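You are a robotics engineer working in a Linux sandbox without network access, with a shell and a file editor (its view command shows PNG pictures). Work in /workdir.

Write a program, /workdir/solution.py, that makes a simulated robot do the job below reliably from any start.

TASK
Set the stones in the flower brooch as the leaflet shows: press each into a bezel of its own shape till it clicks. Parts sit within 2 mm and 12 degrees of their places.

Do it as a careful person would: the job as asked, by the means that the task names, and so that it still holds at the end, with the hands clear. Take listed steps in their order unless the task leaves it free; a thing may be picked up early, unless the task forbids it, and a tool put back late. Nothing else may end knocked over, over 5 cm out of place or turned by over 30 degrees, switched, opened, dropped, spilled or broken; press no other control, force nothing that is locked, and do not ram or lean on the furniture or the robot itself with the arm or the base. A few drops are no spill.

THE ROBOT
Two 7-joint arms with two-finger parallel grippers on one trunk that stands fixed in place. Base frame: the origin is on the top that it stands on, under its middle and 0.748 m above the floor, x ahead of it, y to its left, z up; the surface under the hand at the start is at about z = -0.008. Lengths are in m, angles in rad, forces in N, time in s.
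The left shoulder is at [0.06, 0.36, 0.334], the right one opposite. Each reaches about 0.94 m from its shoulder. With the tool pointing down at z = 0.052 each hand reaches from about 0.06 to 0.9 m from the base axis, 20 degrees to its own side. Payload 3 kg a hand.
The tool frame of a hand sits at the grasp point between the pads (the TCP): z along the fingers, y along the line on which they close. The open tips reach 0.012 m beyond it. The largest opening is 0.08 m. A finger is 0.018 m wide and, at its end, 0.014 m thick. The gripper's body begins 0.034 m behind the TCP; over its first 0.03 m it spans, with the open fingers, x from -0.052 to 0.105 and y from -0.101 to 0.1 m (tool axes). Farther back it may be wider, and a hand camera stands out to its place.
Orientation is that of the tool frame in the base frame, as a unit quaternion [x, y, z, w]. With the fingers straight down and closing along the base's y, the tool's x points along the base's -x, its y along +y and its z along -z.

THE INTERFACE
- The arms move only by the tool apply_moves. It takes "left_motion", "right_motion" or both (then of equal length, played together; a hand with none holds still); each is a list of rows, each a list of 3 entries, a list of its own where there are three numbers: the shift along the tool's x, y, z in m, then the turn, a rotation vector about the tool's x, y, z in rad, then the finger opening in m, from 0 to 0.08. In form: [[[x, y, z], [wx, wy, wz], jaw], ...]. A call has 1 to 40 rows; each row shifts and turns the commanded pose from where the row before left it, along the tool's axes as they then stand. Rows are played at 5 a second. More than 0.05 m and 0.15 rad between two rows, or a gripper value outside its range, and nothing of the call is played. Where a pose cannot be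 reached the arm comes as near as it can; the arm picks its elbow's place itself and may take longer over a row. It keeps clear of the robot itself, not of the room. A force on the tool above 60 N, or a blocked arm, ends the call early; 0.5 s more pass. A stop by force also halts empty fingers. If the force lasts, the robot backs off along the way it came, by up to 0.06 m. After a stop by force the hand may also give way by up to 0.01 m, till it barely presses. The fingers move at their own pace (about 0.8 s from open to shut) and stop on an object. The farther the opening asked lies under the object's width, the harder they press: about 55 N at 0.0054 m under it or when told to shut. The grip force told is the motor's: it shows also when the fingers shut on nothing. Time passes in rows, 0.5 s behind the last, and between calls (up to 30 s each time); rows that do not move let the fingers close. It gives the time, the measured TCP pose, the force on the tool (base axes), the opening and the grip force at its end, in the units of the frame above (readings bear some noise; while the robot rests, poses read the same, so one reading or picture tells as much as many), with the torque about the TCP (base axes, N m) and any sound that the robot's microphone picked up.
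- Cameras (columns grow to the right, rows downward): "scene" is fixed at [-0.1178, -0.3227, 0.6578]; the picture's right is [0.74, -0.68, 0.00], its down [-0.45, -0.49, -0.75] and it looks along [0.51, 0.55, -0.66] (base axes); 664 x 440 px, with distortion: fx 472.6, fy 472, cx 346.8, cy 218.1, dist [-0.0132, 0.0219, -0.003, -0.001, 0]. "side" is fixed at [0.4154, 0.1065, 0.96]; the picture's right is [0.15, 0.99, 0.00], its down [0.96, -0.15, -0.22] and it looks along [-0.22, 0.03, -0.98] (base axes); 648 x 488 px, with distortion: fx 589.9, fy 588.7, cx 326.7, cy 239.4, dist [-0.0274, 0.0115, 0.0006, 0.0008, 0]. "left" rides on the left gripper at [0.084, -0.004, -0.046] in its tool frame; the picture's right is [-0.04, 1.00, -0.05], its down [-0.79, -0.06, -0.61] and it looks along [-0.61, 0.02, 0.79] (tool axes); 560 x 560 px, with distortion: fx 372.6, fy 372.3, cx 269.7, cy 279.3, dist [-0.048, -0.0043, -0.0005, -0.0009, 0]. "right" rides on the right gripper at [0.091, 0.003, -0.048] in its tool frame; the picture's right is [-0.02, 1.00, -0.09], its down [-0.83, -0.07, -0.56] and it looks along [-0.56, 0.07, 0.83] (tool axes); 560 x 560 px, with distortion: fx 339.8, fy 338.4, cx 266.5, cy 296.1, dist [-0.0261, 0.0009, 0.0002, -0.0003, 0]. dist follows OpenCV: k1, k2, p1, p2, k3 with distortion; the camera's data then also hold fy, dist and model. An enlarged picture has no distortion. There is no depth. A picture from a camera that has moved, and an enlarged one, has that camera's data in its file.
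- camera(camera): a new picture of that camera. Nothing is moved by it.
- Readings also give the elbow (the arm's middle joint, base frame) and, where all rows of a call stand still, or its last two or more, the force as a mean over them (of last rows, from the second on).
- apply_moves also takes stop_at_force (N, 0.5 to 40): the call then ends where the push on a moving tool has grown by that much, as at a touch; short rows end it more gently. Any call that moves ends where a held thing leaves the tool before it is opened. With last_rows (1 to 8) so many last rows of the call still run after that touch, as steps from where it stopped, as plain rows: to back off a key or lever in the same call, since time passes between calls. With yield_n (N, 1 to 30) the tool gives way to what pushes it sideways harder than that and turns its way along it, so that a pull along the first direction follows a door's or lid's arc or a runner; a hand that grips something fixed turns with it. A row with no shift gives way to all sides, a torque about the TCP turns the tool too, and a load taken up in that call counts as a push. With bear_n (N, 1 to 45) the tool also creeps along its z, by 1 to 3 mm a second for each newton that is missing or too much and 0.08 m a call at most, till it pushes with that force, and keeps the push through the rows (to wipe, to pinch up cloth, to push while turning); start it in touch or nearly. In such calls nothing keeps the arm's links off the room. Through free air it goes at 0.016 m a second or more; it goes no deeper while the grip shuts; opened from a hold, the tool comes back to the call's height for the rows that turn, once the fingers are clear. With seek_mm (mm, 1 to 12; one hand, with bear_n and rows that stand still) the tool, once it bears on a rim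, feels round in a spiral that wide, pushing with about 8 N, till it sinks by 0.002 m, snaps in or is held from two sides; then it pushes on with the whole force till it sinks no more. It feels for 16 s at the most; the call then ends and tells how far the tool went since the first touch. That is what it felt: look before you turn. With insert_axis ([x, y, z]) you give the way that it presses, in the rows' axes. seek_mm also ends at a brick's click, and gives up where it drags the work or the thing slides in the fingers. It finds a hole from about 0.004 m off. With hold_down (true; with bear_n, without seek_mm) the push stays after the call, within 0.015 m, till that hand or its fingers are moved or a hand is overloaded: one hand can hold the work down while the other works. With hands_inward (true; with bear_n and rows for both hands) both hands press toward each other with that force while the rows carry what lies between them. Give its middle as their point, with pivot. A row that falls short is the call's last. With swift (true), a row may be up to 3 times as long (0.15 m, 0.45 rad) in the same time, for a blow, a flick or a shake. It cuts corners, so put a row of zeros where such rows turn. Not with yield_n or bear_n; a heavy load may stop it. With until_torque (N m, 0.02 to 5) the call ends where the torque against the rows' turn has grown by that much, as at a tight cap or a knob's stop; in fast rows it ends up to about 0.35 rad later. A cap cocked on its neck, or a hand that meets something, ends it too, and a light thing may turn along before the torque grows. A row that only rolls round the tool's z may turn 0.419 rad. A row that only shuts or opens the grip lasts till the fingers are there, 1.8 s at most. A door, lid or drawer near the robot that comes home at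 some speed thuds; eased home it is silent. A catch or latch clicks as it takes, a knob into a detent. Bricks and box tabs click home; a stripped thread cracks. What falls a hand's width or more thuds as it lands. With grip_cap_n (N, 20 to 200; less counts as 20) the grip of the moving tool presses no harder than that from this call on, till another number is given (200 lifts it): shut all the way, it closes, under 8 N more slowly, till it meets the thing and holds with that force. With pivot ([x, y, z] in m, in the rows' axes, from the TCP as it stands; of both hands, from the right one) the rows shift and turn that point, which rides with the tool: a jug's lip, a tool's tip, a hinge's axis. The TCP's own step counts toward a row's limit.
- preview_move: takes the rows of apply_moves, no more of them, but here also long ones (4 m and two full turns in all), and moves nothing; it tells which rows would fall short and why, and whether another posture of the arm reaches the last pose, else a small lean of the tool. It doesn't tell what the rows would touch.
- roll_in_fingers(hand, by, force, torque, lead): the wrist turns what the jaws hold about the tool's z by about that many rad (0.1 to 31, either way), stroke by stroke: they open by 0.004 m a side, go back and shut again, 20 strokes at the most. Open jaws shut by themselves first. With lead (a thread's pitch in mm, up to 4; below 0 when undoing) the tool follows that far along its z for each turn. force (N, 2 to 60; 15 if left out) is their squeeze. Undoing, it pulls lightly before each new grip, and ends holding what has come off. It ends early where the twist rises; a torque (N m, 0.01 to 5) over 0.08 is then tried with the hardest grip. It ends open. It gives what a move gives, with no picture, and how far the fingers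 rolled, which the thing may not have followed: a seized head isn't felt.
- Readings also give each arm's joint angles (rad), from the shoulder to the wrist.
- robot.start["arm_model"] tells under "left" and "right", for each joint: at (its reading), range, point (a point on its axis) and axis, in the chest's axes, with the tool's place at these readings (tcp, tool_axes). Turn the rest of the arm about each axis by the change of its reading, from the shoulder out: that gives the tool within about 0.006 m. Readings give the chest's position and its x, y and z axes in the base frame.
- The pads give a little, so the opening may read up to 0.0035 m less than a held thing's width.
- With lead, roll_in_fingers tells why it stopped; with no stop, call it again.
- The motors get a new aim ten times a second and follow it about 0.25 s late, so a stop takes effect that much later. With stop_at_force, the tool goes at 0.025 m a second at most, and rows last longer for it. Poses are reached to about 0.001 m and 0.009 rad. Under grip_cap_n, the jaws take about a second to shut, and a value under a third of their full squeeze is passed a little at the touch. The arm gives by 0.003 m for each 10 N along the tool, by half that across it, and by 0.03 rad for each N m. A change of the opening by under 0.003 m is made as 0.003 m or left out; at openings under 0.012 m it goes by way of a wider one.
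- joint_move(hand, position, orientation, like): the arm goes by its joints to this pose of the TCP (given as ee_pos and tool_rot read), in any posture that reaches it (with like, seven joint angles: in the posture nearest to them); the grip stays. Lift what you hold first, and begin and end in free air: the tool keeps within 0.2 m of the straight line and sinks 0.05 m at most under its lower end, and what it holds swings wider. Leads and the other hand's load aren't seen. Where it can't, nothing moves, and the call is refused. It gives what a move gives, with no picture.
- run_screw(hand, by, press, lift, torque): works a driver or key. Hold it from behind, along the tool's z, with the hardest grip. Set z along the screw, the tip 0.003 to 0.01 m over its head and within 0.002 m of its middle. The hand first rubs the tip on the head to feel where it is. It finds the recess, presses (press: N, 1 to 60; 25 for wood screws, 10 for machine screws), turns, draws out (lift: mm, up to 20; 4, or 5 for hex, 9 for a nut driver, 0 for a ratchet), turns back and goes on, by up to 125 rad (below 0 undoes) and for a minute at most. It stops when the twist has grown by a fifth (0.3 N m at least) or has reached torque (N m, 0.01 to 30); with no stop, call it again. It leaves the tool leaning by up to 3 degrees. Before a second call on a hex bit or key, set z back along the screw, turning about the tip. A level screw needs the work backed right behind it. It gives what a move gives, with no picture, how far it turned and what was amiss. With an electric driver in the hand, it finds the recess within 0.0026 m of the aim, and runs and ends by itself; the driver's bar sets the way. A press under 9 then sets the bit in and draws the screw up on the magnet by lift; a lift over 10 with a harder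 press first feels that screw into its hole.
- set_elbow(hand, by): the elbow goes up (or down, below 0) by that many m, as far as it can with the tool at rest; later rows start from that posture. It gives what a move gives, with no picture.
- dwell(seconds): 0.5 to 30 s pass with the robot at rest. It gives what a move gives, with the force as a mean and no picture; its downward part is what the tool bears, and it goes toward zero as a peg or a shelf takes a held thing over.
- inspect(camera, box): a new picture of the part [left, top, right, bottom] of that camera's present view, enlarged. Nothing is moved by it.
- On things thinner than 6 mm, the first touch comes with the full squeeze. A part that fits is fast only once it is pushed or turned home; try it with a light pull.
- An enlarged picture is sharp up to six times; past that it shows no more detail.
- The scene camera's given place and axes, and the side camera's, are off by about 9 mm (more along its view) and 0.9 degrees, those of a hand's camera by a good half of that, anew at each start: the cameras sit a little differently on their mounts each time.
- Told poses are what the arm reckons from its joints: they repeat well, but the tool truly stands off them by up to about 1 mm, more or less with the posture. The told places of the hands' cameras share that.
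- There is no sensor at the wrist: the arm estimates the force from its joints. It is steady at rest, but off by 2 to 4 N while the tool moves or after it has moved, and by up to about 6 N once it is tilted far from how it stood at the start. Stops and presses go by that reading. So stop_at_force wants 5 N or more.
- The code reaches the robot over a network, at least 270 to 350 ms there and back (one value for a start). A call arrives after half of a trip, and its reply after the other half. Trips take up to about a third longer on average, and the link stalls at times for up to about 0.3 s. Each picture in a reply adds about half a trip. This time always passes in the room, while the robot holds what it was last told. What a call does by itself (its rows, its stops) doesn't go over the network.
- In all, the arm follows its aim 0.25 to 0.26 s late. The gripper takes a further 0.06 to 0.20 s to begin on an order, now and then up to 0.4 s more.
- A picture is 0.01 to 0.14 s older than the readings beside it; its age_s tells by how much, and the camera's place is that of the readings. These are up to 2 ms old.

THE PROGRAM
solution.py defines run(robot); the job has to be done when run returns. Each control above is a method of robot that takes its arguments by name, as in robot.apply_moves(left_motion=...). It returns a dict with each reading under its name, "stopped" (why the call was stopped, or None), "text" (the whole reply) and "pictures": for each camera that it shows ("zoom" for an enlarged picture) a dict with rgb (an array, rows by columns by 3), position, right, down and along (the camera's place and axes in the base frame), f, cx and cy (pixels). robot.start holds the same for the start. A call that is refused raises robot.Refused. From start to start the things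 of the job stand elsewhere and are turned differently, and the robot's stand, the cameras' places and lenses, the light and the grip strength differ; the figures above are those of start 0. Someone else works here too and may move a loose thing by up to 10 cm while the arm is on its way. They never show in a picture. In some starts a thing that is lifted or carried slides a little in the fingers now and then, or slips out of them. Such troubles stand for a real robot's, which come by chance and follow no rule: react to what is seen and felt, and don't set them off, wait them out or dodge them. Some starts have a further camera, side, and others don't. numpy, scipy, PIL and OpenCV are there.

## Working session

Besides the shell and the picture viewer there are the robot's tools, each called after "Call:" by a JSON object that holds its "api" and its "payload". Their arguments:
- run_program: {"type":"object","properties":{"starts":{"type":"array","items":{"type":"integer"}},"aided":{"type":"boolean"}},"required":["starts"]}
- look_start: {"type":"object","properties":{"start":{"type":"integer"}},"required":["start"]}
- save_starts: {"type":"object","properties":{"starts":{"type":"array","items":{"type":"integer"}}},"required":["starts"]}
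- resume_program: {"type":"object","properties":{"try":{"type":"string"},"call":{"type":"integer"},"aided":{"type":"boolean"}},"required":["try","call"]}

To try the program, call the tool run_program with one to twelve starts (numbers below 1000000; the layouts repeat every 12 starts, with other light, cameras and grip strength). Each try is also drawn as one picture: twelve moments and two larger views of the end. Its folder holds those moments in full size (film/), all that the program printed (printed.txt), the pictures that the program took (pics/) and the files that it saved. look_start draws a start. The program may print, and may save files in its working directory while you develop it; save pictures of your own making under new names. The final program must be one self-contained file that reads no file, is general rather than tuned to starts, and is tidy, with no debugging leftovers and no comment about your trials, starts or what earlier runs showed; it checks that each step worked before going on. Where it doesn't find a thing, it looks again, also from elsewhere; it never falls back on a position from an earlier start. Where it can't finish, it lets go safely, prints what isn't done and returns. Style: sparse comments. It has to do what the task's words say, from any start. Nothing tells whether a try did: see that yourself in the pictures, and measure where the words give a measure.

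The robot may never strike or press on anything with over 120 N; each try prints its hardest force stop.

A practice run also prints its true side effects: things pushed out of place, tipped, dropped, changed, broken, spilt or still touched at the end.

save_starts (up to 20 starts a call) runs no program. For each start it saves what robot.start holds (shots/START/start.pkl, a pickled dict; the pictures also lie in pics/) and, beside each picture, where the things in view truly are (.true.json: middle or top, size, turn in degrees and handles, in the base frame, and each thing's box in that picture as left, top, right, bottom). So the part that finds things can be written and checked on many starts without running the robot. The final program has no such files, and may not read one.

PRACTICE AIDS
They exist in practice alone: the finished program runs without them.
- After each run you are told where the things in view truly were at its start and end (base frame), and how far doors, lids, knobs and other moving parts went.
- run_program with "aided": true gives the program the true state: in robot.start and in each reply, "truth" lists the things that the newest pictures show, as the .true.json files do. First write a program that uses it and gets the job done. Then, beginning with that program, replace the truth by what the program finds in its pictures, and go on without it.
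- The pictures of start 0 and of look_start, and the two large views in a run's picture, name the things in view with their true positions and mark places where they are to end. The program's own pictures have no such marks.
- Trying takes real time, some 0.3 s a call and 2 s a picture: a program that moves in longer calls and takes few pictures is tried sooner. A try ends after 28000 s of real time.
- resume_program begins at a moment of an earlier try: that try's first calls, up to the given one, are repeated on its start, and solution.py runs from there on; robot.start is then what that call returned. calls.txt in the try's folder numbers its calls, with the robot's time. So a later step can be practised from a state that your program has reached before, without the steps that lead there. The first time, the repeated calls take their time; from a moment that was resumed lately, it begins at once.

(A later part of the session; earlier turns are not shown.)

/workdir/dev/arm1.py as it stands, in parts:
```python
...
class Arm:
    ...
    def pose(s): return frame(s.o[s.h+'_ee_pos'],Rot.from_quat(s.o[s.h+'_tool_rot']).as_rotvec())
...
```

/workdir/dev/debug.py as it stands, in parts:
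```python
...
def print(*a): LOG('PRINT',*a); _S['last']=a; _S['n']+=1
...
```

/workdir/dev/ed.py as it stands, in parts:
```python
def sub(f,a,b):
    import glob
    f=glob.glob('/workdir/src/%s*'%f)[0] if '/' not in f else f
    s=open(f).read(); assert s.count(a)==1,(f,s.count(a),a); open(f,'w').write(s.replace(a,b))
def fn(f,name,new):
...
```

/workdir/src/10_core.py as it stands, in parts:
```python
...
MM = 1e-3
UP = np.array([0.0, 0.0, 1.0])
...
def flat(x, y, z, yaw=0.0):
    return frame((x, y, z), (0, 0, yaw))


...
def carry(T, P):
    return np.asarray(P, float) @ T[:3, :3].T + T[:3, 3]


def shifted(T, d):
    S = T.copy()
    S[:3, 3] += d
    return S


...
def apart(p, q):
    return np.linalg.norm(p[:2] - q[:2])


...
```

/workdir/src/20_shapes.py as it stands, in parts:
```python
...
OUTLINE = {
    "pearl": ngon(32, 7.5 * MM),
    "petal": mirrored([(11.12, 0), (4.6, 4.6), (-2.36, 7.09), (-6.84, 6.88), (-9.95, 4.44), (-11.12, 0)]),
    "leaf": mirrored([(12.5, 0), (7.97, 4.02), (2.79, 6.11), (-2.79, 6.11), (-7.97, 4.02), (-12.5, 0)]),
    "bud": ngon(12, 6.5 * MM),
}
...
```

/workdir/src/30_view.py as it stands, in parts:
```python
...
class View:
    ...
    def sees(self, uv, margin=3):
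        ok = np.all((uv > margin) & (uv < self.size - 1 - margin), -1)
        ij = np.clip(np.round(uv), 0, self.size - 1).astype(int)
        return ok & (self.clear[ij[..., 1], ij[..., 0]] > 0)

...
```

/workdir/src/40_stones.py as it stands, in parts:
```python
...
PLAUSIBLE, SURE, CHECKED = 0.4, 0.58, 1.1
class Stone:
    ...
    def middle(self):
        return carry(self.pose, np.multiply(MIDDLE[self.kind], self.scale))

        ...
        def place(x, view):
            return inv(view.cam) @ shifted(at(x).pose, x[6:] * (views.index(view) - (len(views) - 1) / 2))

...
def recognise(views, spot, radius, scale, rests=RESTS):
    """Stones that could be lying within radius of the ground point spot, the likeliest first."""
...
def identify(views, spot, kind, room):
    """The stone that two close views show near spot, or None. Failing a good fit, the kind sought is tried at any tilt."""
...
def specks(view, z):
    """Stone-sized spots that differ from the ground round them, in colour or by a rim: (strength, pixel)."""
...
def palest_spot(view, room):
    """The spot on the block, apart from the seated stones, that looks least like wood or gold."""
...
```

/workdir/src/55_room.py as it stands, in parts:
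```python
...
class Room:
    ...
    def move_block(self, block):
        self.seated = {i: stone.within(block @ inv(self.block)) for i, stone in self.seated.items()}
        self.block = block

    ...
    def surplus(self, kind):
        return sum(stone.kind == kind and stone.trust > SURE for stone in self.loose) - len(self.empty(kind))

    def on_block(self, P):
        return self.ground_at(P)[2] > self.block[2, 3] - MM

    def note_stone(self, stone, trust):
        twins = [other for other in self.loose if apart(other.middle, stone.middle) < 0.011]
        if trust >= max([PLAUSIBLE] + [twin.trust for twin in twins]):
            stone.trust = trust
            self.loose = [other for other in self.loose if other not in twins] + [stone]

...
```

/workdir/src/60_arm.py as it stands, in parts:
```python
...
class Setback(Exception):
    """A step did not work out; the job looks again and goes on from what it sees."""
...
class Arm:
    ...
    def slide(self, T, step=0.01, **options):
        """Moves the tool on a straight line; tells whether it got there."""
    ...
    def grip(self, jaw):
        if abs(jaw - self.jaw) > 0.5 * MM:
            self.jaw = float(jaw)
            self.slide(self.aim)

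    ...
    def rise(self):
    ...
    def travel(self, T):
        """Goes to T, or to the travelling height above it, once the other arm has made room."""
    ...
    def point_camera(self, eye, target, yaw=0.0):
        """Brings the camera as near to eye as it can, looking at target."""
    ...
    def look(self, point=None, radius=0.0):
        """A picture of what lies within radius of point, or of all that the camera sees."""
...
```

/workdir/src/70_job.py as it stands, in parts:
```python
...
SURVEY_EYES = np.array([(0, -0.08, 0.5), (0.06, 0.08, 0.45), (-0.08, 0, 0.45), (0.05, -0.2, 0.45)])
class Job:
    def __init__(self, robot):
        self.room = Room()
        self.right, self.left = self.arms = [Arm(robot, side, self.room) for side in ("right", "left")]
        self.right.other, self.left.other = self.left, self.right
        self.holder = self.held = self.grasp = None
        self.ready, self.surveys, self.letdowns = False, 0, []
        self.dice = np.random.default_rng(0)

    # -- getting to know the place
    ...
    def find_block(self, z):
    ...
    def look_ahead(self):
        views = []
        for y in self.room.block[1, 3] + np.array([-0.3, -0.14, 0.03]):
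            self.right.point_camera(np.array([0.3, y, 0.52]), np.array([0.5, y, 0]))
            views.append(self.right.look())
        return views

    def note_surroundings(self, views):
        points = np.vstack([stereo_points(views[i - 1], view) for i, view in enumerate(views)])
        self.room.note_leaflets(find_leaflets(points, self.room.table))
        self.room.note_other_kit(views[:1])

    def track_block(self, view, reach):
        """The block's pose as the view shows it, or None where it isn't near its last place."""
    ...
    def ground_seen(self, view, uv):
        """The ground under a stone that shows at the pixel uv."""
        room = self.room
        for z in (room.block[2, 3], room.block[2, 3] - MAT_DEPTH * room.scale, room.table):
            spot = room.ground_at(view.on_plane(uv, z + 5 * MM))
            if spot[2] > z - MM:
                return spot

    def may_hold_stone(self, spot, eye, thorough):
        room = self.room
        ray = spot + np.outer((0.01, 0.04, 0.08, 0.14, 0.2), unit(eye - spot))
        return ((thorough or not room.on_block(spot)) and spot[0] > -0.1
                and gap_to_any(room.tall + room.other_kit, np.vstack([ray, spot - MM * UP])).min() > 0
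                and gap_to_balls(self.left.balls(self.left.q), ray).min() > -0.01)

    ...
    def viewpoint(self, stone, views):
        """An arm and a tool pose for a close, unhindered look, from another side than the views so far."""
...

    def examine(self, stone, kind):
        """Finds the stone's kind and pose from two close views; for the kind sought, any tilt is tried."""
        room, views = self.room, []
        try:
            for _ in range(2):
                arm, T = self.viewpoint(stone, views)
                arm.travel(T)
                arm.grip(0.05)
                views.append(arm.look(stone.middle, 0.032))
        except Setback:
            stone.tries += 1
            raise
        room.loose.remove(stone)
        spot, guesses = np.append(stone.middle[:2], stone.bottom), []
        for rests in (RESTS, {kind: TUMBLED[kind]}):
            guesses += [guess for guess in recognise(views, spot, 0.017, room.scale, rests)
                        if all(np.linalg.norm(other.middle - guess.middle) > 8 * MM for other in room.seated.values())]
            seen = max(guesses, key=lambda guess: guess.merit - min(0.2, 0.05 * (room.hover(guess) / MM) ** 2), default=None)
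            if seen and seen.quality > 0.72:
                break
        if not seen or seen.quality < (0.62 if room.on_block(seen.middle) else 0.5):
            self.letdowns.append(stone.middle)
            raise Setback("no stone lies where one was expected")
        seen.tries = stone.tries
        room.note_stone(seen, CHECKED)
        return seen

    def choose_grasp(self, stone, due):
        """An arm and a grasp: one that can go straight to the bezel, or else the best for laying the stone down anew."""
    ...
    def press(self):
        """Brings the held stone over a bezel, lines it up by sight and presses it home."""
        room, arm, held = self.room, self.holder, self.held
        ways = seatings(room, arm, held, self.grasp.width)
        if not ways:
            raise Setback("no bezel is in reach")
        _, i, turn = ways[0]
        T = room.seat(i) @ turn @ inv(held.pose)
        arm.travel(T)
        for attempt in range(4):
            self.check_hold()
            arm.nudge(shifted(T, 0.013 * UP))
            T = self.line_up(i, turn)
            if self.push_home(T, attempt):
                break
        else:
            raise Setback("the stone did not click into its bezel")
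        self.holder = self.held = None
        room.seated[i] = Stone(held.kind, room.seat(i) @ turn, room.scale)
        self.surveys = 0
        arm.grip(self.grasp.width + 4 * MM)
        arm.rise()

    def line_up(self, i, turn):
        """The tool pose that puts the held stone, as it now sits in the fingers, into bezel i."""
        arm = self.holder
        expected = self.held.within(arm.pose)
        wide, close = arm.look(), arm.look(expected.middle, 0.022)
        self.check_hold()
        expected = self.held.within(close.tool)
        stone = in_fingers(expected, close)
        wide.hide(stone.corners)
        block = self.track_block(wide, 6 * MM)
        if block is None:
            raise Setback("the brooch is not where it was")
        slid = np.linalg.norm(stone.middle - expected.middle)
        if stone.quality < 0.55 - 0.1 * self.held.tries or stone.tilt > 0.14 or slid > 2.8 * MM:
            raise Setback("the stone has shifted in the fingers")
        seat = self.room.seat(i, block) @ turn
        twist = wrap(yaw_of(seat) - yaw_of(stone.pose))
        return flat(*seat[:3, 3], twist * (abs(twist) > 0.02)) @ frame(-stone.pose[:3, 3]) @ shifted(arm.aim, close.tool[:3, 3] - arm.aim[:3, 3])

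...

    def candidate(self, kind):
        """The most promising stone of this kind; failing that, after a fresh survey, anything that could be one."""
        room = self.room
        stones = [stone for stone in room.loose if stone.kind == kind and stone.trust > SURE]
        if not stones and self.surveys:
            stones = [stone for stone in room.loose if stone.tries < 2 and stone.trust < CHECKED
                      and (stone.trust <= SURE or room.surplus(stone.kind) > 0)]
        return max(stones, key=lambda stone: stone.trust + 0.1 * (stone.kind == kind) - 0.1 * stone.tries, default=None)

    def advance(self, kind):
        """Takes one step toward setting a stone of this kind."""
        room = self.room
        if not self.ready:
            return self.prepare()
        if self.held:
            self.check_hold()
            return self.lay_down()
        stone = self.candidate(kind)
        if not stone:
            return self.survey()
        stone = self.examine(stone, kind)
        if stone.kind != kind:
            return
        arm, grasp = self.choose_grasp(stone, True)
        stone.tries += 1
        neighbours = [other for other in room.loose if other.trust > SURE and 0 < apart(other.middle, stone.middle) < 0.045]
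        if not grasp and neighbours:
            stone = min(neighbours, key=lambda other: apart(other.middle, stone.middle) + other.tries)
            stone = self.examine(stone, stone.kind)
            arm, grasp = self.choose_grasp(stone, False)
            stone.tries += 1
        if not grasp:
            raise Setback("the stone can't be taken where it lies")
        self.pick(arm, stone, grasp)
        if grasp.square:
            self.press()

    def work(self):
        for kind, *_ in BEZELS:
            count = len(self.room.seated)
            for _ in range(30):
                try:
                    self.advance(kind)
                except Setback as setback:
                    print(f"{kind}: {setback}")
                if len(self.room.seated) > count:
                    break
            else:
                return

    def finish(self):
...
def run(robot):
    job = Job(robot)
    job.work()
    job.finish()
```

```bash
cd /workdir && cat src/65_grasp.py; cat src/50_kin.py; cat dev/debug.py; cat tmp/drop.py; cat build.sh; cat dev/ed.py; cat dev/sm dev/lc
```

```text
# ---------------------------------------------------------------- ways to hold a stone

PLAY = 6 * MM
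# Ever rougher grasps for a stone in a tight place: how far out on the pads it may sit, lift and sweeps (mm).
LAST_RESORTS = [(7, 0, [0]), (7, 2, [0]), (7, 0, [12, -12, 24, -24]), (14, 0, [10, -10, 24, -24]), (14, 3, [0, 10, -10])]


class Grasp(namedtuple("Grasp", "cost tool width square sweep", defaults=[0.0])):
    @property
    def jaws(self):
        """The openings that the fingers pass, the widest first."""
        return np.linspace(min(0.08, self.width + PLAY + 2 * abs(self.sweep)), self.width, 3 if self.sweep else 2)

    def aside(self, sweep, lift):
        """The same grasp, higher and off centre: one finger sweeps the stone to the middle as it closes."""
        return self._replace(tool=shifted(self.tool @ frame((0, sweep, 0)), lift * UP), square=False, sweep=sweep)


def contacts(P, d):
    """Where jaws that close along d meet the points P: middle, width, skew, and whether they meet two faces."""
    span = P @ d
    a, b = P[span > span.max() - 0.3 * MM], P[span < span.min() + 0.3 * MM]
    skew = np.arccos(min(1, unit(a.mean(0) - b.mean(0)) @ d))
    return (a.mean(0) + b.mean(0)) / 2, np.ptp(span), skew, min(len(a), len(b)) > 1 and skew < 0.1


def pinches(stone, block):
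    """Ways to close the fingers on a stone: cost, direction, the point between the contacts, width and skew."""
    R = stone.pose[:3, :3]
    girdle = carry(stone.pose, at_height(OUTLINE[stone.kind] * stone.scale, (4.0 + 1.55 * np.cos(stone.tilt)) * MM))
    first = np.arctan2(R[2, 0], -R[2, 1]) if np.sin(stone.tilt) > 0.2 else 0.0
    half_turn = at_height(ngon(24, 1), 0)[:12]
    for d in carry(flat(0, 0, 0, first), half_turn) @ R.T:
        point, width, skew, faces = contacts(girdle, d)
        yield 0.0 if faces else 0.3 + 5 * skew + 2 * (skew > 0.3), d, point, width, skew
    depth = SOLID[stone.kind][:, 2].max() * stone.scale
    yield 0.5, R[:, 2], carry(stone.pose, (0, 0, depth / 2)), depth, 0.0
    for d in half_turn @ block[:3, :3].T:
        point, width, skew, _ = contacts(at_height(stone.corners[:, :2], stone.middle[2]), d)
        yield 3 + 5 * skew, d, point, width, skew


def grasps(stone, block, spread=7 * MM):
    """Tool poses that hold the stone; a square one leaves its foot free and level, ready for the bezel."""
    for cost, across, point, width, skew in pinches(stone, block):
        stagger = width / 2 * np.tan(skew)
        for side, lean, roll, offset in product((1, -1), np.radians([0, 10, -10, 20, -20, 26, 30, 33, -30, -40, -46, -50, -53]),
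                                                (0, 0.17, -0.17), np.array([0, 3, -3, 6.5, -6.5]) * MM):
            y = unit(side * across + roll * UP)
            along = 6.5 * MM * np.sin(lean) + offset
            if abs(y[2]) > 0.25 or abs(along) > 7 * MM or abs(offset) + stagger > spread or (roll and (offset or abs(lean) > 0.4)):
                continue
            T = np.eye(4)
            x = unit(np.cross(UP, y))
            T[:3, :3] = np.column_stack([x, y, np.cross(x, y)])
            T = frame(point) @ T @ frame(w=(0, -lean, 0)) @ frame((-along, 0, 0.6 * stagger * abs(np.sin(lean)) - 10.3 * MM))
            lowest = carry(T, box_points((-0.0088, -width / 2 - 0.017, TIP), (0.0088, width / 2 + 0.017, TIP)))[:, 2].min()
            lift = max(0.0, stone.bottom + 0.7 * MM - lowest)
            if lift * np.cos(lean) + abs(roll) * width / 2 > 2 * MM:
                continue
            square = cost == lean == roll == 0 and abs(offset) < 4 * MM and stone.tilt < 0.1
            yield Grasp(cost + 0.6 * abs(lean) + 8 * abs(roll) + 3 * abs(y[2]) + 200 * abs(offset) + 100 * lift,
                        shifted(T, lift * UP), width, square)


LEANS = np.array([DOWN @ frame(w=(0, -lean, 0)) for lean in np.radians(np.arange(-56, 39, 2))])


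def landings(arm, held):
    """Ways to let go of a held stone over the origin, with their cost: upright is best, then on its side."""
    up = LEANS[:, 2, :3]
    bottom, tips, hand = ((up @ P.T).min(1) for P in (held.corners, FINGERTIP, arm.hand))
    lift = np.max([0.3 * MM - bottom, 0.8 * MM - tips, 2.5 * MM - hand], 0)
    tilt = np.degrees(np.arccos(np.clip(up @ held.pose[:3, 2], -1, 1)))
    on_end = up @ held.middle - bottom > 8.5 * MM * held.scale
    cost = np.min([tilt / 40 + (tilt / 35) ** 4, 6 + ((tilt - 88) / 8) ** 2 + 10 * on_end, 12 + (180 - tilt) / 20], 0)
    cost += ((lift + bottom) / (3.5 * MM)) ** 2
    return [(cost[i], shifted(LEANS[i], np.append(-carry(LEANS[i], held.middle)[:2], lift[i]))) for i in np.argsort(cost)[:4]]


def seatings(room, arm, held, width):
    """Ways to bring a squarely held stone into an empty bezel: cost, bezel and the turn within it."""
    ways, solids, count = [], room.low(), SYMMETRY[held.kind]
    for i, k in product(room.empty(held.kind), range(0, count, 2 if count > 12 else 1)):
        turn = flat(0, 0, 0, k * 2 * np.pi / count)
        T = room.seat(i) @ turn @ inv(held.pose)
        if arm.fits(T, (width - 2 * MM, width + 4 * MM), solids):
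            ways.append((arm.reach(T)[0], i, turn))
    return sorted((way for way in ways if way[0] < np.inf), key=lambda way: way[0])


# ---------------------------------------------------------------- kinematics

DOWN = frame(w=(0, np.pi, 0))


def apply(T, p):
    return (T[..., :3, :3] @ p[..., None])[..., 0] + T[..., :3, 3]


def angle_about(axis, u, v):
    return np.arctan2(np.cross(u, v) @ axis, dot(u, v) - (u @ axis) * (v @ axis))


def two_angles(a, b, u, v, branch):
    """Angles about the perpendicular axes a and b such that Ra Rb u = v."""
    s, t = v @ a, u @ b
    mid = s[..., None] * a + t[..., None] * b + (branch * np.sqrt(dot(u, u) - s * s - t * t))[..., None] * np.cross(a, b)
    return angle_about(a, mid, v), angle_about(b, u, mid)


class Chain:
    """Forward and closed-form inverse kinematics of one arm, and spheres that cover its links."""

    def __init__(self, start, side):
        model = start["arm_model"][side]
        chest = frame(start["chest position"])
        chest[:3, :3] = np.array(start["chest axes"]).T
        self.zero = np.array(model["at"])
        self.low, self.high = np.array(model["range"]).T
        self.point = carry(chest, model["point"])
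        self.axis = unit(np.array(model["axis"]) @ chest[:3, :3].T)
        self.tool = chest @ frame(model["tcp"], Rot.from_matrix(np.array(model["tool_axes"]).T).as_rotvec())
        self.shoulder, _, upper, elbow, wrist = self.point[:5]
        s, a = self.shoulder, self.axis
        fore = a[4] * np.sign(a[4] @ (wrist - elbow))
        balls = [(0, s - h * UP, 0.08) for h in (0.31, 0.25, 0.19, 0.13)] + [(0, s - (0.08, 0, 0.3), 0.095)]
        balls += [(0, s + k * a[1], 0.062) for k in (-0.068, 0, 0.068)]
        balls += [(1, s + k * (upper - s), 0.062) for k in (0.35, 0.55, 0.75)]
        balls += [(2, elbow + k * a[3], 0.058) for k in (-0.052, 0.052)]
        balls += [(4, wrist - d * fore + k * a[5], r) for d, k, r in (
            (0.3, 0, 0.06), (0.22, 0, 0.058), (0.15, 0.06, 0.045), (0.08, 0.085, 0.04), (0, 0.075, 0.056), (0, 0, 0.055))]
        balls += [(5, carry(self.tool, (0, 0, -d)), 0.05) for d in (0.25, 0.2, 0.14)]
        balls += [(6, carry(self.tool, p), 0.038) for p in (
            (0, -0.07, -0.068), (0, 0, -0.068), (0, 0.07, -0.068), (0.08, 0, -0.06))]
        self.link, self.centre, self.radius = (np.array(column) for column in zip(*balls))

    def joint(self, i, q):
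        K = np.cross(np.eye(3), self.axis[i])
        d = (np.asarray(q) - self.zero[i])[..., None, None]
        T = np.zeros(d.shape[:-2] + (4, 4))
        T[..., :3, :3] = np.eye(3) + np.sin(d) * K + (1 - np.cos(d)) * (K @ K)
        T[..., :3, 3] = self.point[i] - T[..., :3, :3] @ self.point[i]
        T[..., 3, 3] = 1
        return T

    def undo(self, i, q):
        return self.joint(i, 2 * self.zero[i] - q)

    def forward(self, Q):
        """Tool poses and sphere centres for the postures Q."""
        links = [self.joint(0, Q[..., 0])]
        for i in range(1, 7):
            links.append(links[-1] @ self.joint(i, Q[..., i]))
        return links[-1] @ self.tool, apply(np.stack(links, -3)[..., self.link, :, :], self.centre)

    def postures(self, T, count=120):
        """All postures that reach the tool pose T, sampled over the last joint."""
        q7, wrist_branch, shoulder_branch = (g.ravel() for g in np.meshgrid(
            np.linspace(self.low[6] + 0.1, self.high[6] - 0.1, count), (1, -1), (1, -1)))
        a, z, s, e, w = self.axis, self.zero, self.shoulder, self.point[3], self.point[4]
        G = T @ inv(self.tool) @ self.undo(6, q7)
        u, v = w - e, s - e
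        with np.errstate(invalid="ignore"):
            span = apply(G, w) - s
            inner = np.arccos((u @ u + v @ v - dot(span, span)) / (2 * np.sqrt((u @ u) * (v @ v))))
            shut = angle_about(a[3], u, v)
            q4 = z[3] + shut - np.sign(shut) * inner
            d5, d6 = two_angles(a[4], a[5], apply(np.linalg.inv(G), s) - w, apply(self.undo(3, q4), s) - w, wrist_branch)
            R = (G @ self.undo(5, z[5] + d6) @ self.undo(4, z[4] + d5) @ self.undo(3, q4))[:, :3, :3]
            d1, d2 = two_angles(a[0], a[1], np.tile(a[2], (len(R), 1)), R @ a[2], shoulder_branch)
            rest = (self.undo(1, z[1] + d2) @ self.undo(0, z[0] + d1))[:, :3, :3] @ R
            Q = np.column_stack([z[0] + d1, z[1] + d2, z[2] + angle_about(a[2], a[1], rest @ a[1]), q4, z[4] + d5, z[5] + d6, q7])
            middle = (self.low + self.high) / 2
            Q = middle + wrap(Q - middle)
            return Q[self.slack(Q).min(-1) > 0.06]

    def slack(self, Q):
        return np.minimum(Q - self.low, self.high - Q)

    def strain(self, Q):
        """How awkward a posture is: twisted, stretched, folded or near a joint's end."""
        swing, elbow, twist = np.abs(Q[:, 2:5]).T
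        return (0.6 * swing ** 2 + 0.5 * twist ** 2 + 6 * (twist > 1.7) + 3 * np.exp(-self.slack(Q) / 0.12).sum(-1)
                + 8 * np.maximum(0, 1.0 - elbow) ** 2 + 20 * np.maximum(0, elbow - 2.65) * swing)


# ======== DEV ONLY
import pickle as _pk, time as _tm, traceback as _tb
np.set_printoptions(precision=2,suppress=True,linewidth=220)
_F=None; _V=[]; _J=[]; _S={'t':0,'truth':[],'n':0}; _print=print
def LOG(*a): _print('%5.0f'%_S['t'],*a,file=_F,flush=True)
def print(*a): LOG('PRINT',*a); _S['last']=a; _S['n']+=1
def _st(s): return '%s %s yaw%.0f tilt%.0f q%.2f'%(s.kind,(s.middle*1e3).round(1),np.degrees(yaw_of(s.pose)),np.degrees(s.tilt),s.quality)
def _tr(p):
    c=[t for t in _S['truth'] if 'yaw' in t and np.linalg.norm(np.array(t['centre'])-p)<.02 and 'frame' not in t['name'] and 'board' not in t['name']]
    c.sort(key=lambda t:np.linalg.norm(np.array(t['centre'])-p))
    return '| TRUE %s %s %s %s'%(c[0]['name'],np.array(c[0]['centre'])*1e3,c[0]['yaw'],c[0]['tilt']) if c else ''
def _T(T): return '%s yaw%.0f lean%.0f roll%.0f'%((T[:3,3]*1e3).round(1),np.degrees(np.arctan2(-T[0,1],T[1,1])),-np.degrees(np.arcsin(T[2,0])),np.degrees(np.arcsin(T[2,1])))
def _wrap(cls,name,after=None,before=None):
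    f=getattr(cls,name) if cls else globals()[name]
    def g(*a,**k):
        if before: before(*a,**k)
        t=_tm.process_time(); r=f(*a,**k); _S['dt']=_tm.process_time()-t
        if after: after(r,*a,**k)
        return r
    if cls: setattr(cls,name,g)
    else: globals()[name]=g
def _note(ok,arm,o):
    _S['t']=o['t']
    if _tb.extract_stack()[-4].name=='push_home': _S['push'].append('%s%s'%(arm.force.round().astype(int),(arm.pose[:3,3]*1e3-_S['T']).round(1))+(' '+o['heard'] if o.get('heard') else '')+('' if ok else '!'))
    elif not ok or o.get('heard'): LOG('  !',arm.side,str(o.get('stopped')).split('): ')[-1].replace("the force on the tool changed by as much as was asked; the commanded pose now lies on the row's line, as far along as the tool got",'F-stop'),o.get('heard'),*[k for k in o if 'out of reach' in k],'F',arm.force,'at',(arm.pose[:3,3]*1e3).round(1),'w',arm.width)
_wrap(Arm,'note',_note)
def _look(v,arm,*a,**k):
    v.n=len(_V); _V.append(dict(jpg=cv2.imencode('.png',v.rgb,[cv2.IMWRITE_PNG_COMPRESSION,1])[1],f=v.f,c=v.c,tool=v.tool,mount=arm.mount,told=arm.told,jaw=v.jaw,side=arm.side,clear=np.packbits(v.clear),by=[f.name for f in _tb.extract_stack() if f.name not in('g','_look','<listcomp>')][-1],truth=_S['truth'],
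        block=arm.room.block,scale=arm.room.scale,point=a[0] if a else None,seated=list(arm.room.seated),held=_S['job'].held and (_S['job'].held.kind,_S['job'].held.pose)))
_wrap(Arm,'look',_look)
_wrap(Arm,'jump',lambda r,arm,T,q: np.abs(arm.q-q).max()>.2 and LOG('  posture off',arm.side,q,arm.q))
_wrap(Arm,'route',lambda r,arm,q: len(r)>2 and LOG('  route',arm.side,len(r),round(_S['dt'],1)))
_wrap(None,'fit_mount',lambda r,f,b,told,*a: LOG('mount',(inv(told)@r[0])[:3,3]*1e3,rotvec(inv(told)@r[0])*1e3,r[1][:3,3]*1e3,'s%.4f share%.2f'%r[2:],[v.jaw for v in f]))
_wrap(None,'find_leaflets',lambda r,P,t: LOG('leaflets',len(P),[np.r_[T[:2,3]*1e3,np.degrees(yaw_of(T)),w*1e3].round() for T,w in r]))
_wrap(None,'recognise',lambda r,views,*a,**k: r and LOG('  rec v%s'%[v.n for v in views],_st(r[0]),'/',*['%s t%.0f %.2f'%(s.kind,np.degrees(s.tilt),s.quality) for s in r[1:] if s.kind!=r[0].kind or abs(s.tilt-r[0].tilt)>.5][:2],_tr(r[0].middle)))
_wrap(Job,'survey',lambda r,j,*a: LOG('SURVEY',j.surveys,*['%s%.0f'%(s.kind[:3],s.trust*100) for s in j.room.loose]))
_wrap(Job,'examine',lambda r,j,s,k: LOG('EXAMINED',_st(r)))
_wrap(Job,'choose_grasp',lambda r,j,s,*a: LOG('GRASP',r[1] and (r[0].side,_T(r[1].tool),'w%.1f'%(r[1].width*1e3),bool(r[1].square),'c%.1f sw%.0f'%(r[1].cost,r[1].sweep*1e3)),'cpu%.1f'%_S['dt']))
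_wrap(Job,'pick',lambda r,j,arm,*a: LOG('PICKED w',arm.width,'short',((j.held.pose-inv(a[1].tool)@a[0].pose)[:3,3]*1e3).round(1),'q',arm.q))
_wrap(Job,'set_down',before=lambda j,T: LOG('SETDOWN',_T(T),_st(j.held.within(T))))
_wrap(Job,'push_home',lambda r,j,T,*a: LOG('PUSH',r,*_S['push']),lambda j,T,*a:_S.update(push=[],T=T[:3,3]*1e3))
_wrap(Job,'prepare',lambda r,j:_pk.dump((vars(j.room),j.right.mount,j.left.mount),open('room.pkl','wb')))
def _fit(r,s,views,*a,**k):
    by=[f.name for f in _tb.extract_stack()]
    if 'recognise' not in by: LOG('  fit',by[-3],'v%d'%views[0].n,_st(r),'d(tool)',((r.middle-s.middle)@views[0].tool[:3,:3]*1e3).round(1),_tr(r.middle))
_wrap(Stone,'fitted',_fit)
def _fe(r,views,*a):
    if _tb.extract_stack()[-3].name=='track_block': LOG('  block v%d'%views[0].n,r[0]*1e3,round(r[1],2))
_wrap(None,'fit_edges',_fe)
_wrap(Job,'__init__',before=lambda j,r:_S.update(job=j))
class _R:
    def __init__(s,r): s.r=r
    def __getattr__(s,n): return getattr(s.r,n)
    def joint_move(s,**k):
        j=_S['job']; rec=[k['hand'],j.right.q,j.left.q,np.array(k['like'])]
        try: o=s.r.joint_move(**k)
        except s.r.Refused as e:
            _J.append(rec+[str(e)]); LOG('  REFUSED',*rec,np.round(k['position'],3)*1e3,str(e)[:30]); raise
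        _J.append(rec+[None]); return o
    def inspect(s,**k):
        o=s.r.inspect(**k); _S['truth']=o.get('truth',[]); return o
_run=run
def run(robot):
    global _F
    _F=open('log.txt','w')
    try: _run(_R(robot))
    finally:
        _pk.dump(_V,open('views.pkl','wb')); _pk.dump(({k:v for k,v in robot.start.items() if k!='pictures'},_J),open('jumps.pkl','wb')); _print(_S.get('last'),'prints',_S['n'],'views',len(_V),'cpu',round(_tm.process_time()))

_press=Job.press; _D={'n':0}
def _p(j):
    rng=_D.setdefault('rng',np.random.default_rng(int(j.room.scale*1e9)))
    if len(j.room.seated)>=_D['n']:
        _D['n']=len(j.room.seated)+rng.integers(1,3); arm=j.holder
        P=carry(j.room.block,(rng.uniform(-.065,.065),rng.uniform(-.035,.035),0))
        T=shifted(arm.aim,(P-arm.aim[:3,3])*(1,1,0))
        if arm.reach(T)[0]<8:
            arm.travel(T); arm.grip(.025); arm.grip(0); LOG('INJECT drop at',P*1e3); raise Setback('INJECTED')
    return _press(j)
Job.press=_p
cd /workdir; if [ "$1" = final ]; then cat src/*.py > solution.py; else cat src/*.py dev/debug.py $1 > solution.py; fi; python -c "import runpy;runpy.run_path('/workdir/solution.py')"; wc -l solution.py

def sub(f,a,b):
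    import glob
    f=glob.glob('/workdir/src/%s*'%f)[0] if '/' not in f else f
    s=open(f).read(); assert s.count(a)==1,(f,s.count(a),a); open(f,'w').write(s.replace(a,b))
def fn(f,name,new):
    import glob,re
    f=glob.glob('/workdir/src/%s*'%f)[0]
    s=open(f).read(); m=list(re.finditer(r'^( *)def %s\('%name,s,re.M)); assert len(m)==1,(name,len(m)); m=m[0]; ind=len(m.group(1))
    L=s[m.start():].split('\n'); k=1
    while k<len(L) and (not L[k].strip() or len(L[k])-len(L[k].lstrip())>ind): k+=1
    while not L[k-1].strip(): k-=1
    open(f,'w').write(s[:m.start()]+new.strip('\n')+'\n'+'\n'.join(L[k:]) if new else s[:m.start()].rstrip('\n')+'\n'+'\n'.join(L[k:]))
#!/bin/sh
for d in /workdir/runs/$1_*; do echo "== ${d##*start} refused $(grep -c REFUSED $d/log.txt) relays $(grep -c SETDOWN $d/log.txt) pushfail $(grep -c 'PUSH False' $d/log.txt) surveys $(grep -c SURVEY $d/log.txt) stops $(grep -c '  !' $d/log.txt):" $(grep -h PRINT $d/log.txt | cut -c13-60 | sort | uniq -c | sed 's/$/;/'); done
#!/bin/sh
sh /workdir/dev/lg $1 | grep -v "fit pick\|EXAMINED\|PICKED\|INJECTED\|fit line_up\|fit in_f\|slipped out" | sed 's/PUSH \([A-Za-z]*\).*/PUSH \1/; s/\/.*|/|/; s/\/ .*//; s/PRINT [a-z]*: no stone lies.*/NOSTONE/' | cut -c1-110 | awk -v a=${2:-0} -v b=${3:-99999} '$1>=a && $1<=b'
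```

```bash
cd /workdir && cp -r src tmp/src_bak_0120 && cat > tmp/e.py <<'EOF'
exec(open('dev/ed.py').read())
sub('70','''        self.ready, self.surveys, self.letdowns = False, 0, []''','''        self.ready, self.stale, self.surveys, self.letdowns = False, True, 0, []''')
fn('70','survey','''
    def survey(self, kind):
        """Looks the table over for loose stones, each time from another place."""
        room, arm = self.room, self.right
        thorough = self.surveys > 0
        centre = carry(room.block, (0, 0.02, 0)) * (1, 1, 0)
        eye = centre + SURVEY_EYES[self.surveys % len(SURVEY_EYES)]
        self.surveys += 1
        arm.rise()
        arm.grip(0.08)
        arm.point_camera(eye, centre + (0.05, 0, 0))
        brooch = arm.look(room.block[:3, 3], 0.12)
        if self.track_block(brooch, 0.02) is None:
            block, _ = self.find_block(room.block[2, 3])
            room.move_block(block @ flat(0, 0, 0, np.pi * (block[:3, 0] @ room.block[:3, 0] < 0)))
            self.note_surroundings(self.look_ahead())
            raise Setback("the board has moved")
        spots = []
        for x, y in product((-0.22, -0.03, 0.16), (-0.315, -0.105, 0.105, 0.315) if thorough else (-0.21, 0, 0.21)):
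            view = arm.look(centre + (x, y, 0), 0.125)
            spots += [(strength, self.ground_seen(view, uv)) for strength, uv in specks(view, room.table) if view.sees(uv, 12)]
        earlier, room.loose, visited = room.loose, [], []

        def note(stone, trust):
            stone.tries = max([old.tries for old in earlier if apart(old.middle, stone.middle) < 0.011], default=0)
            room.note_stone(stone, trust - 0.15 * sum(apart(stone.middle, p) < 0.011 for p in self.letdowns))

        for strength, spot in sorted(spots, key=lambda pair: -pair[0]):
            if strength < (0.12 if thorough else 0.2) or len(visited) > 60 or min(map(room.surplus, OUTLINE)) >= int(thorough):
                break
            known = visited + [stone.middle for stone in room.loose]
            if self.may_hold_stone(spot, brooch.eye) and all(apart(spot, p) > 0.012 for p in known):
                visited.append(spot)
                stone = recognise([arm.look(spot, 0.03)], spot, 0.011, room.scale)[0]
                note(stone, stone.merit)
        doubtful = sorted((stone for stone in room.loose if stone.trust <= SURE), key=lambda stone: -stone.trust)
        room.loose = [stone for stone in room.loose if stone not in doubtful[3:]]
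        strength, spot = palest_spot(brooch, room)
        if strength > 0.085 and room.surplus(kind) < 0:
            note(Stone(kind, flat(*spot), room.scale), SURE + 0.1)
        self.stale = False
''')
sub('70','''    def may_hold_stone(self, spot, eye, thorough):''','''    def may_hold_stone(self, spot, eye):''')
sub('70','''((thorough or not room.on_block(spot)) and spot[0] > -0.1''','''(not room.on_block(spot) and spot[0] > -0.1''')
fn('70','examine','''
    def examine(self, stone, kind):
        """Finds the stone's kind and pose from two close views."""
        room, views = self.room, []
        try:
            for _ in range(2):
                arm, T = self.viewpoint(stone, views)
                arm.travel(T)
                arm.grip(0.05)
                views.append(arm.look(stone.middle, 0.032))
        except Setback:
            stone.tries += 1
            if stone.trust > SURE:
                raise
        room.loose.remove(stone)
        seen = identify(views, np.append(stone.middle[:2], stone.bottom), kind, room) if len(views) == 2 else None
        if not seen or seen.quality < 0.5:
            self.letdowns.append(stone.middle)
            self.stale = stone.trust > SURE
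            raise Setback("no stone shows where one was expected")
        seen.tries = stone.tries
        room.note_stone(seen, CHECKED)
        return seen
''')
sub('70','''        _, i, turn = ways[0]
''','''        _, i, turn = min(ways, key=lambda way: way[0] + self.dice.uniform(0, held.tries - 1))
''')
sub('65','''    return sorted((way for way in ways if way[0] < np.inf), key=lambda way: way[0])''','''    return [way for way in ways if way[0] < np.inf]''')
sub('70','''        else:
            raise Setback("the stone did not click into its bezel")''','''        else:
            self.stale = True
            raise Setback("the stone did not click into its bezel")''')
sub('70','''        if block is None:
            raise''','''        if block is None:
            self.stale = True
            raise''')
sub('70','''        for _ in range(2):
            if np.linalg.norm(arm.pose[:3, 3] - over[:3, 3]) > 0.4 * MM:
                arm.slide(shifted(over, arm.aim[:3, 3] - arm.pose[:3, 3]), 3 * MM, stop_at_force=10)
        arm.slide(shifted(arm.aim, -0.012 * UP), 0.8 * MM, stop_at_force=6)
''','''        for _ in range(2):
            astray = np.linalg.norm(arm.pose[:3, 3] - over[:3, 3]) > 0.4 * MM
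            if astray and not arm.slide(shifted(over, arm.aim[:3, 3] - arm.pose[:3, 3]), 3 * MM, stop_at_force=10):
                return False
        arm.slide(shifted(arm.aim, -0.012 * UP), 0.8 * MM, stop_at_force=6 + attempt)
        if arm.pose[2, 3] > over[2, 3] - 0.5 * MM:
            return False
''')
fn('70','candidate','''
    def candidate(self, kind):
        """The most promising stone of this kind; failing that, after a fresh survey, anything that could be one."""
        room = self.room
        stones = [stone for stone in room.loose if stone.kind == kind and stone.trust > SURE]
        if not stones and self.surveys:
            stones = [stone for stone in room.loose if stone.trust <= SURE or (stone.trust < CHECKED and room.surplus(stone.kind) > 0)]
        return max(stones, default=None,
                   key=lambda stone: stone.trust + 0.1 * (stone.kind == kind) + 0.4 * room.on_block(stone.middle) - 0.1 * stone.tries)
''')
sub('70','''        if not stone:
            return self.survey()''','''        if self.stale or not stone:
            return self.survey(kind)''')
sub('70','''self.choose_grasp(stone, True)''','''self.choose_grasp(stone, not room.on_block(stone.middle))''')
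sub('70','''range(30):
                try:
                    self.advance(kind)
                except Setback as setback:''','''range(40):
                try:
                    self.advance(kind)
                except self.mishaps as setback:''')
sub('70','''            except Setback as setback:
                print(f"{arm.side}''','''            except self.mishaps as setback:
                print(f"{arm.side}''')
sub('70','''        self.dice = np.random.default_rng(0)
''','''        self.mishaps = (Setback, robot.Refused)
        self.dice = np.random.default_rng(0)
''')
sub('70','''    job.work()
    job.finish()''','''    try:
        job.work()
    finally:
        job.finish()''')
sub('dev/debug.py',"if 'recognise' not in by:","if 'recognise' not in by and 'identify' not in by:")
EOF
python tmp/e.py; grep -n "PUSH" runs/019_start5/log.txt | cut -c1-260 | head -5; sh build.sh
```

```text
45:  144 PUSH True [-2  0  0][ 0.4 -0.4  4.5] [-2  0  0][ 0.2 -0.4  4.7] [-1  0  2][-0.1  0.6  1.7]! [-1  0  9][-0.1  0.1  1.5] [-1  1 13][-0.2  0.1  0.7] snap [-1  1  2][-0.2  0.1  0.8]
59:  218 PUSH True [0 0 0][0.2 0.1 4.4] [0 0 0][-0.1  0.3  5.7] [0 0 1][-0.   0.7  2.2]! [-1  0  8][-0.2  0.2  2. ] [ 0  0 13][0.1 0.3 1.9] [ 0 -1 19][-0.3 -0.1  1. ] snap [1 0 0][-0.4 -0.9  0.9]
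73:  295 PUSH True [-1  1  0][ 0.8 -0.5  4.2] [-1  0  0][-0.1  0.2  5.4] [-1  0  0][-0.3  0.5  1.8]! [-1  0  6][-0.7  0.1  1.6] [-1  0 11][-0.5  0.3  1.5] [ 1  1 14][-0.4  0.1  0.4] snap [ 1  1 -1][-0.6 -0.5  0.8]
81:  338 PUSH True [-2  0  1][ 0.1 -0.4  5.1] [-2  0  1][ 0.1 -0.4  5.2] [-1  0  2][0.4 0.4 2.1]! [-2  0  9][-0.   0.1  1.6] [-1  0 14][0.2 0.3 1.5] [-1 -1 17][ 0.2 -0.1  0.5] snap [-1  0  2][-0.  -0.3  0.6]
105:  479 PUSH True [0 0 0][-0.4 -0.2  4.3] [-1  0  0][0.2 0.7 4.5] [-1  1  0][0.5 0.6 2.2]! [-2  1  7][0.4 0.2 1.9] [-1  0 11][0.4 0.3 1.8] [-1  0 15][0.2 0.3 0.8] snap [ 0  1 -1][-0.1 -0.2  0.8]
1700 solution.py
```

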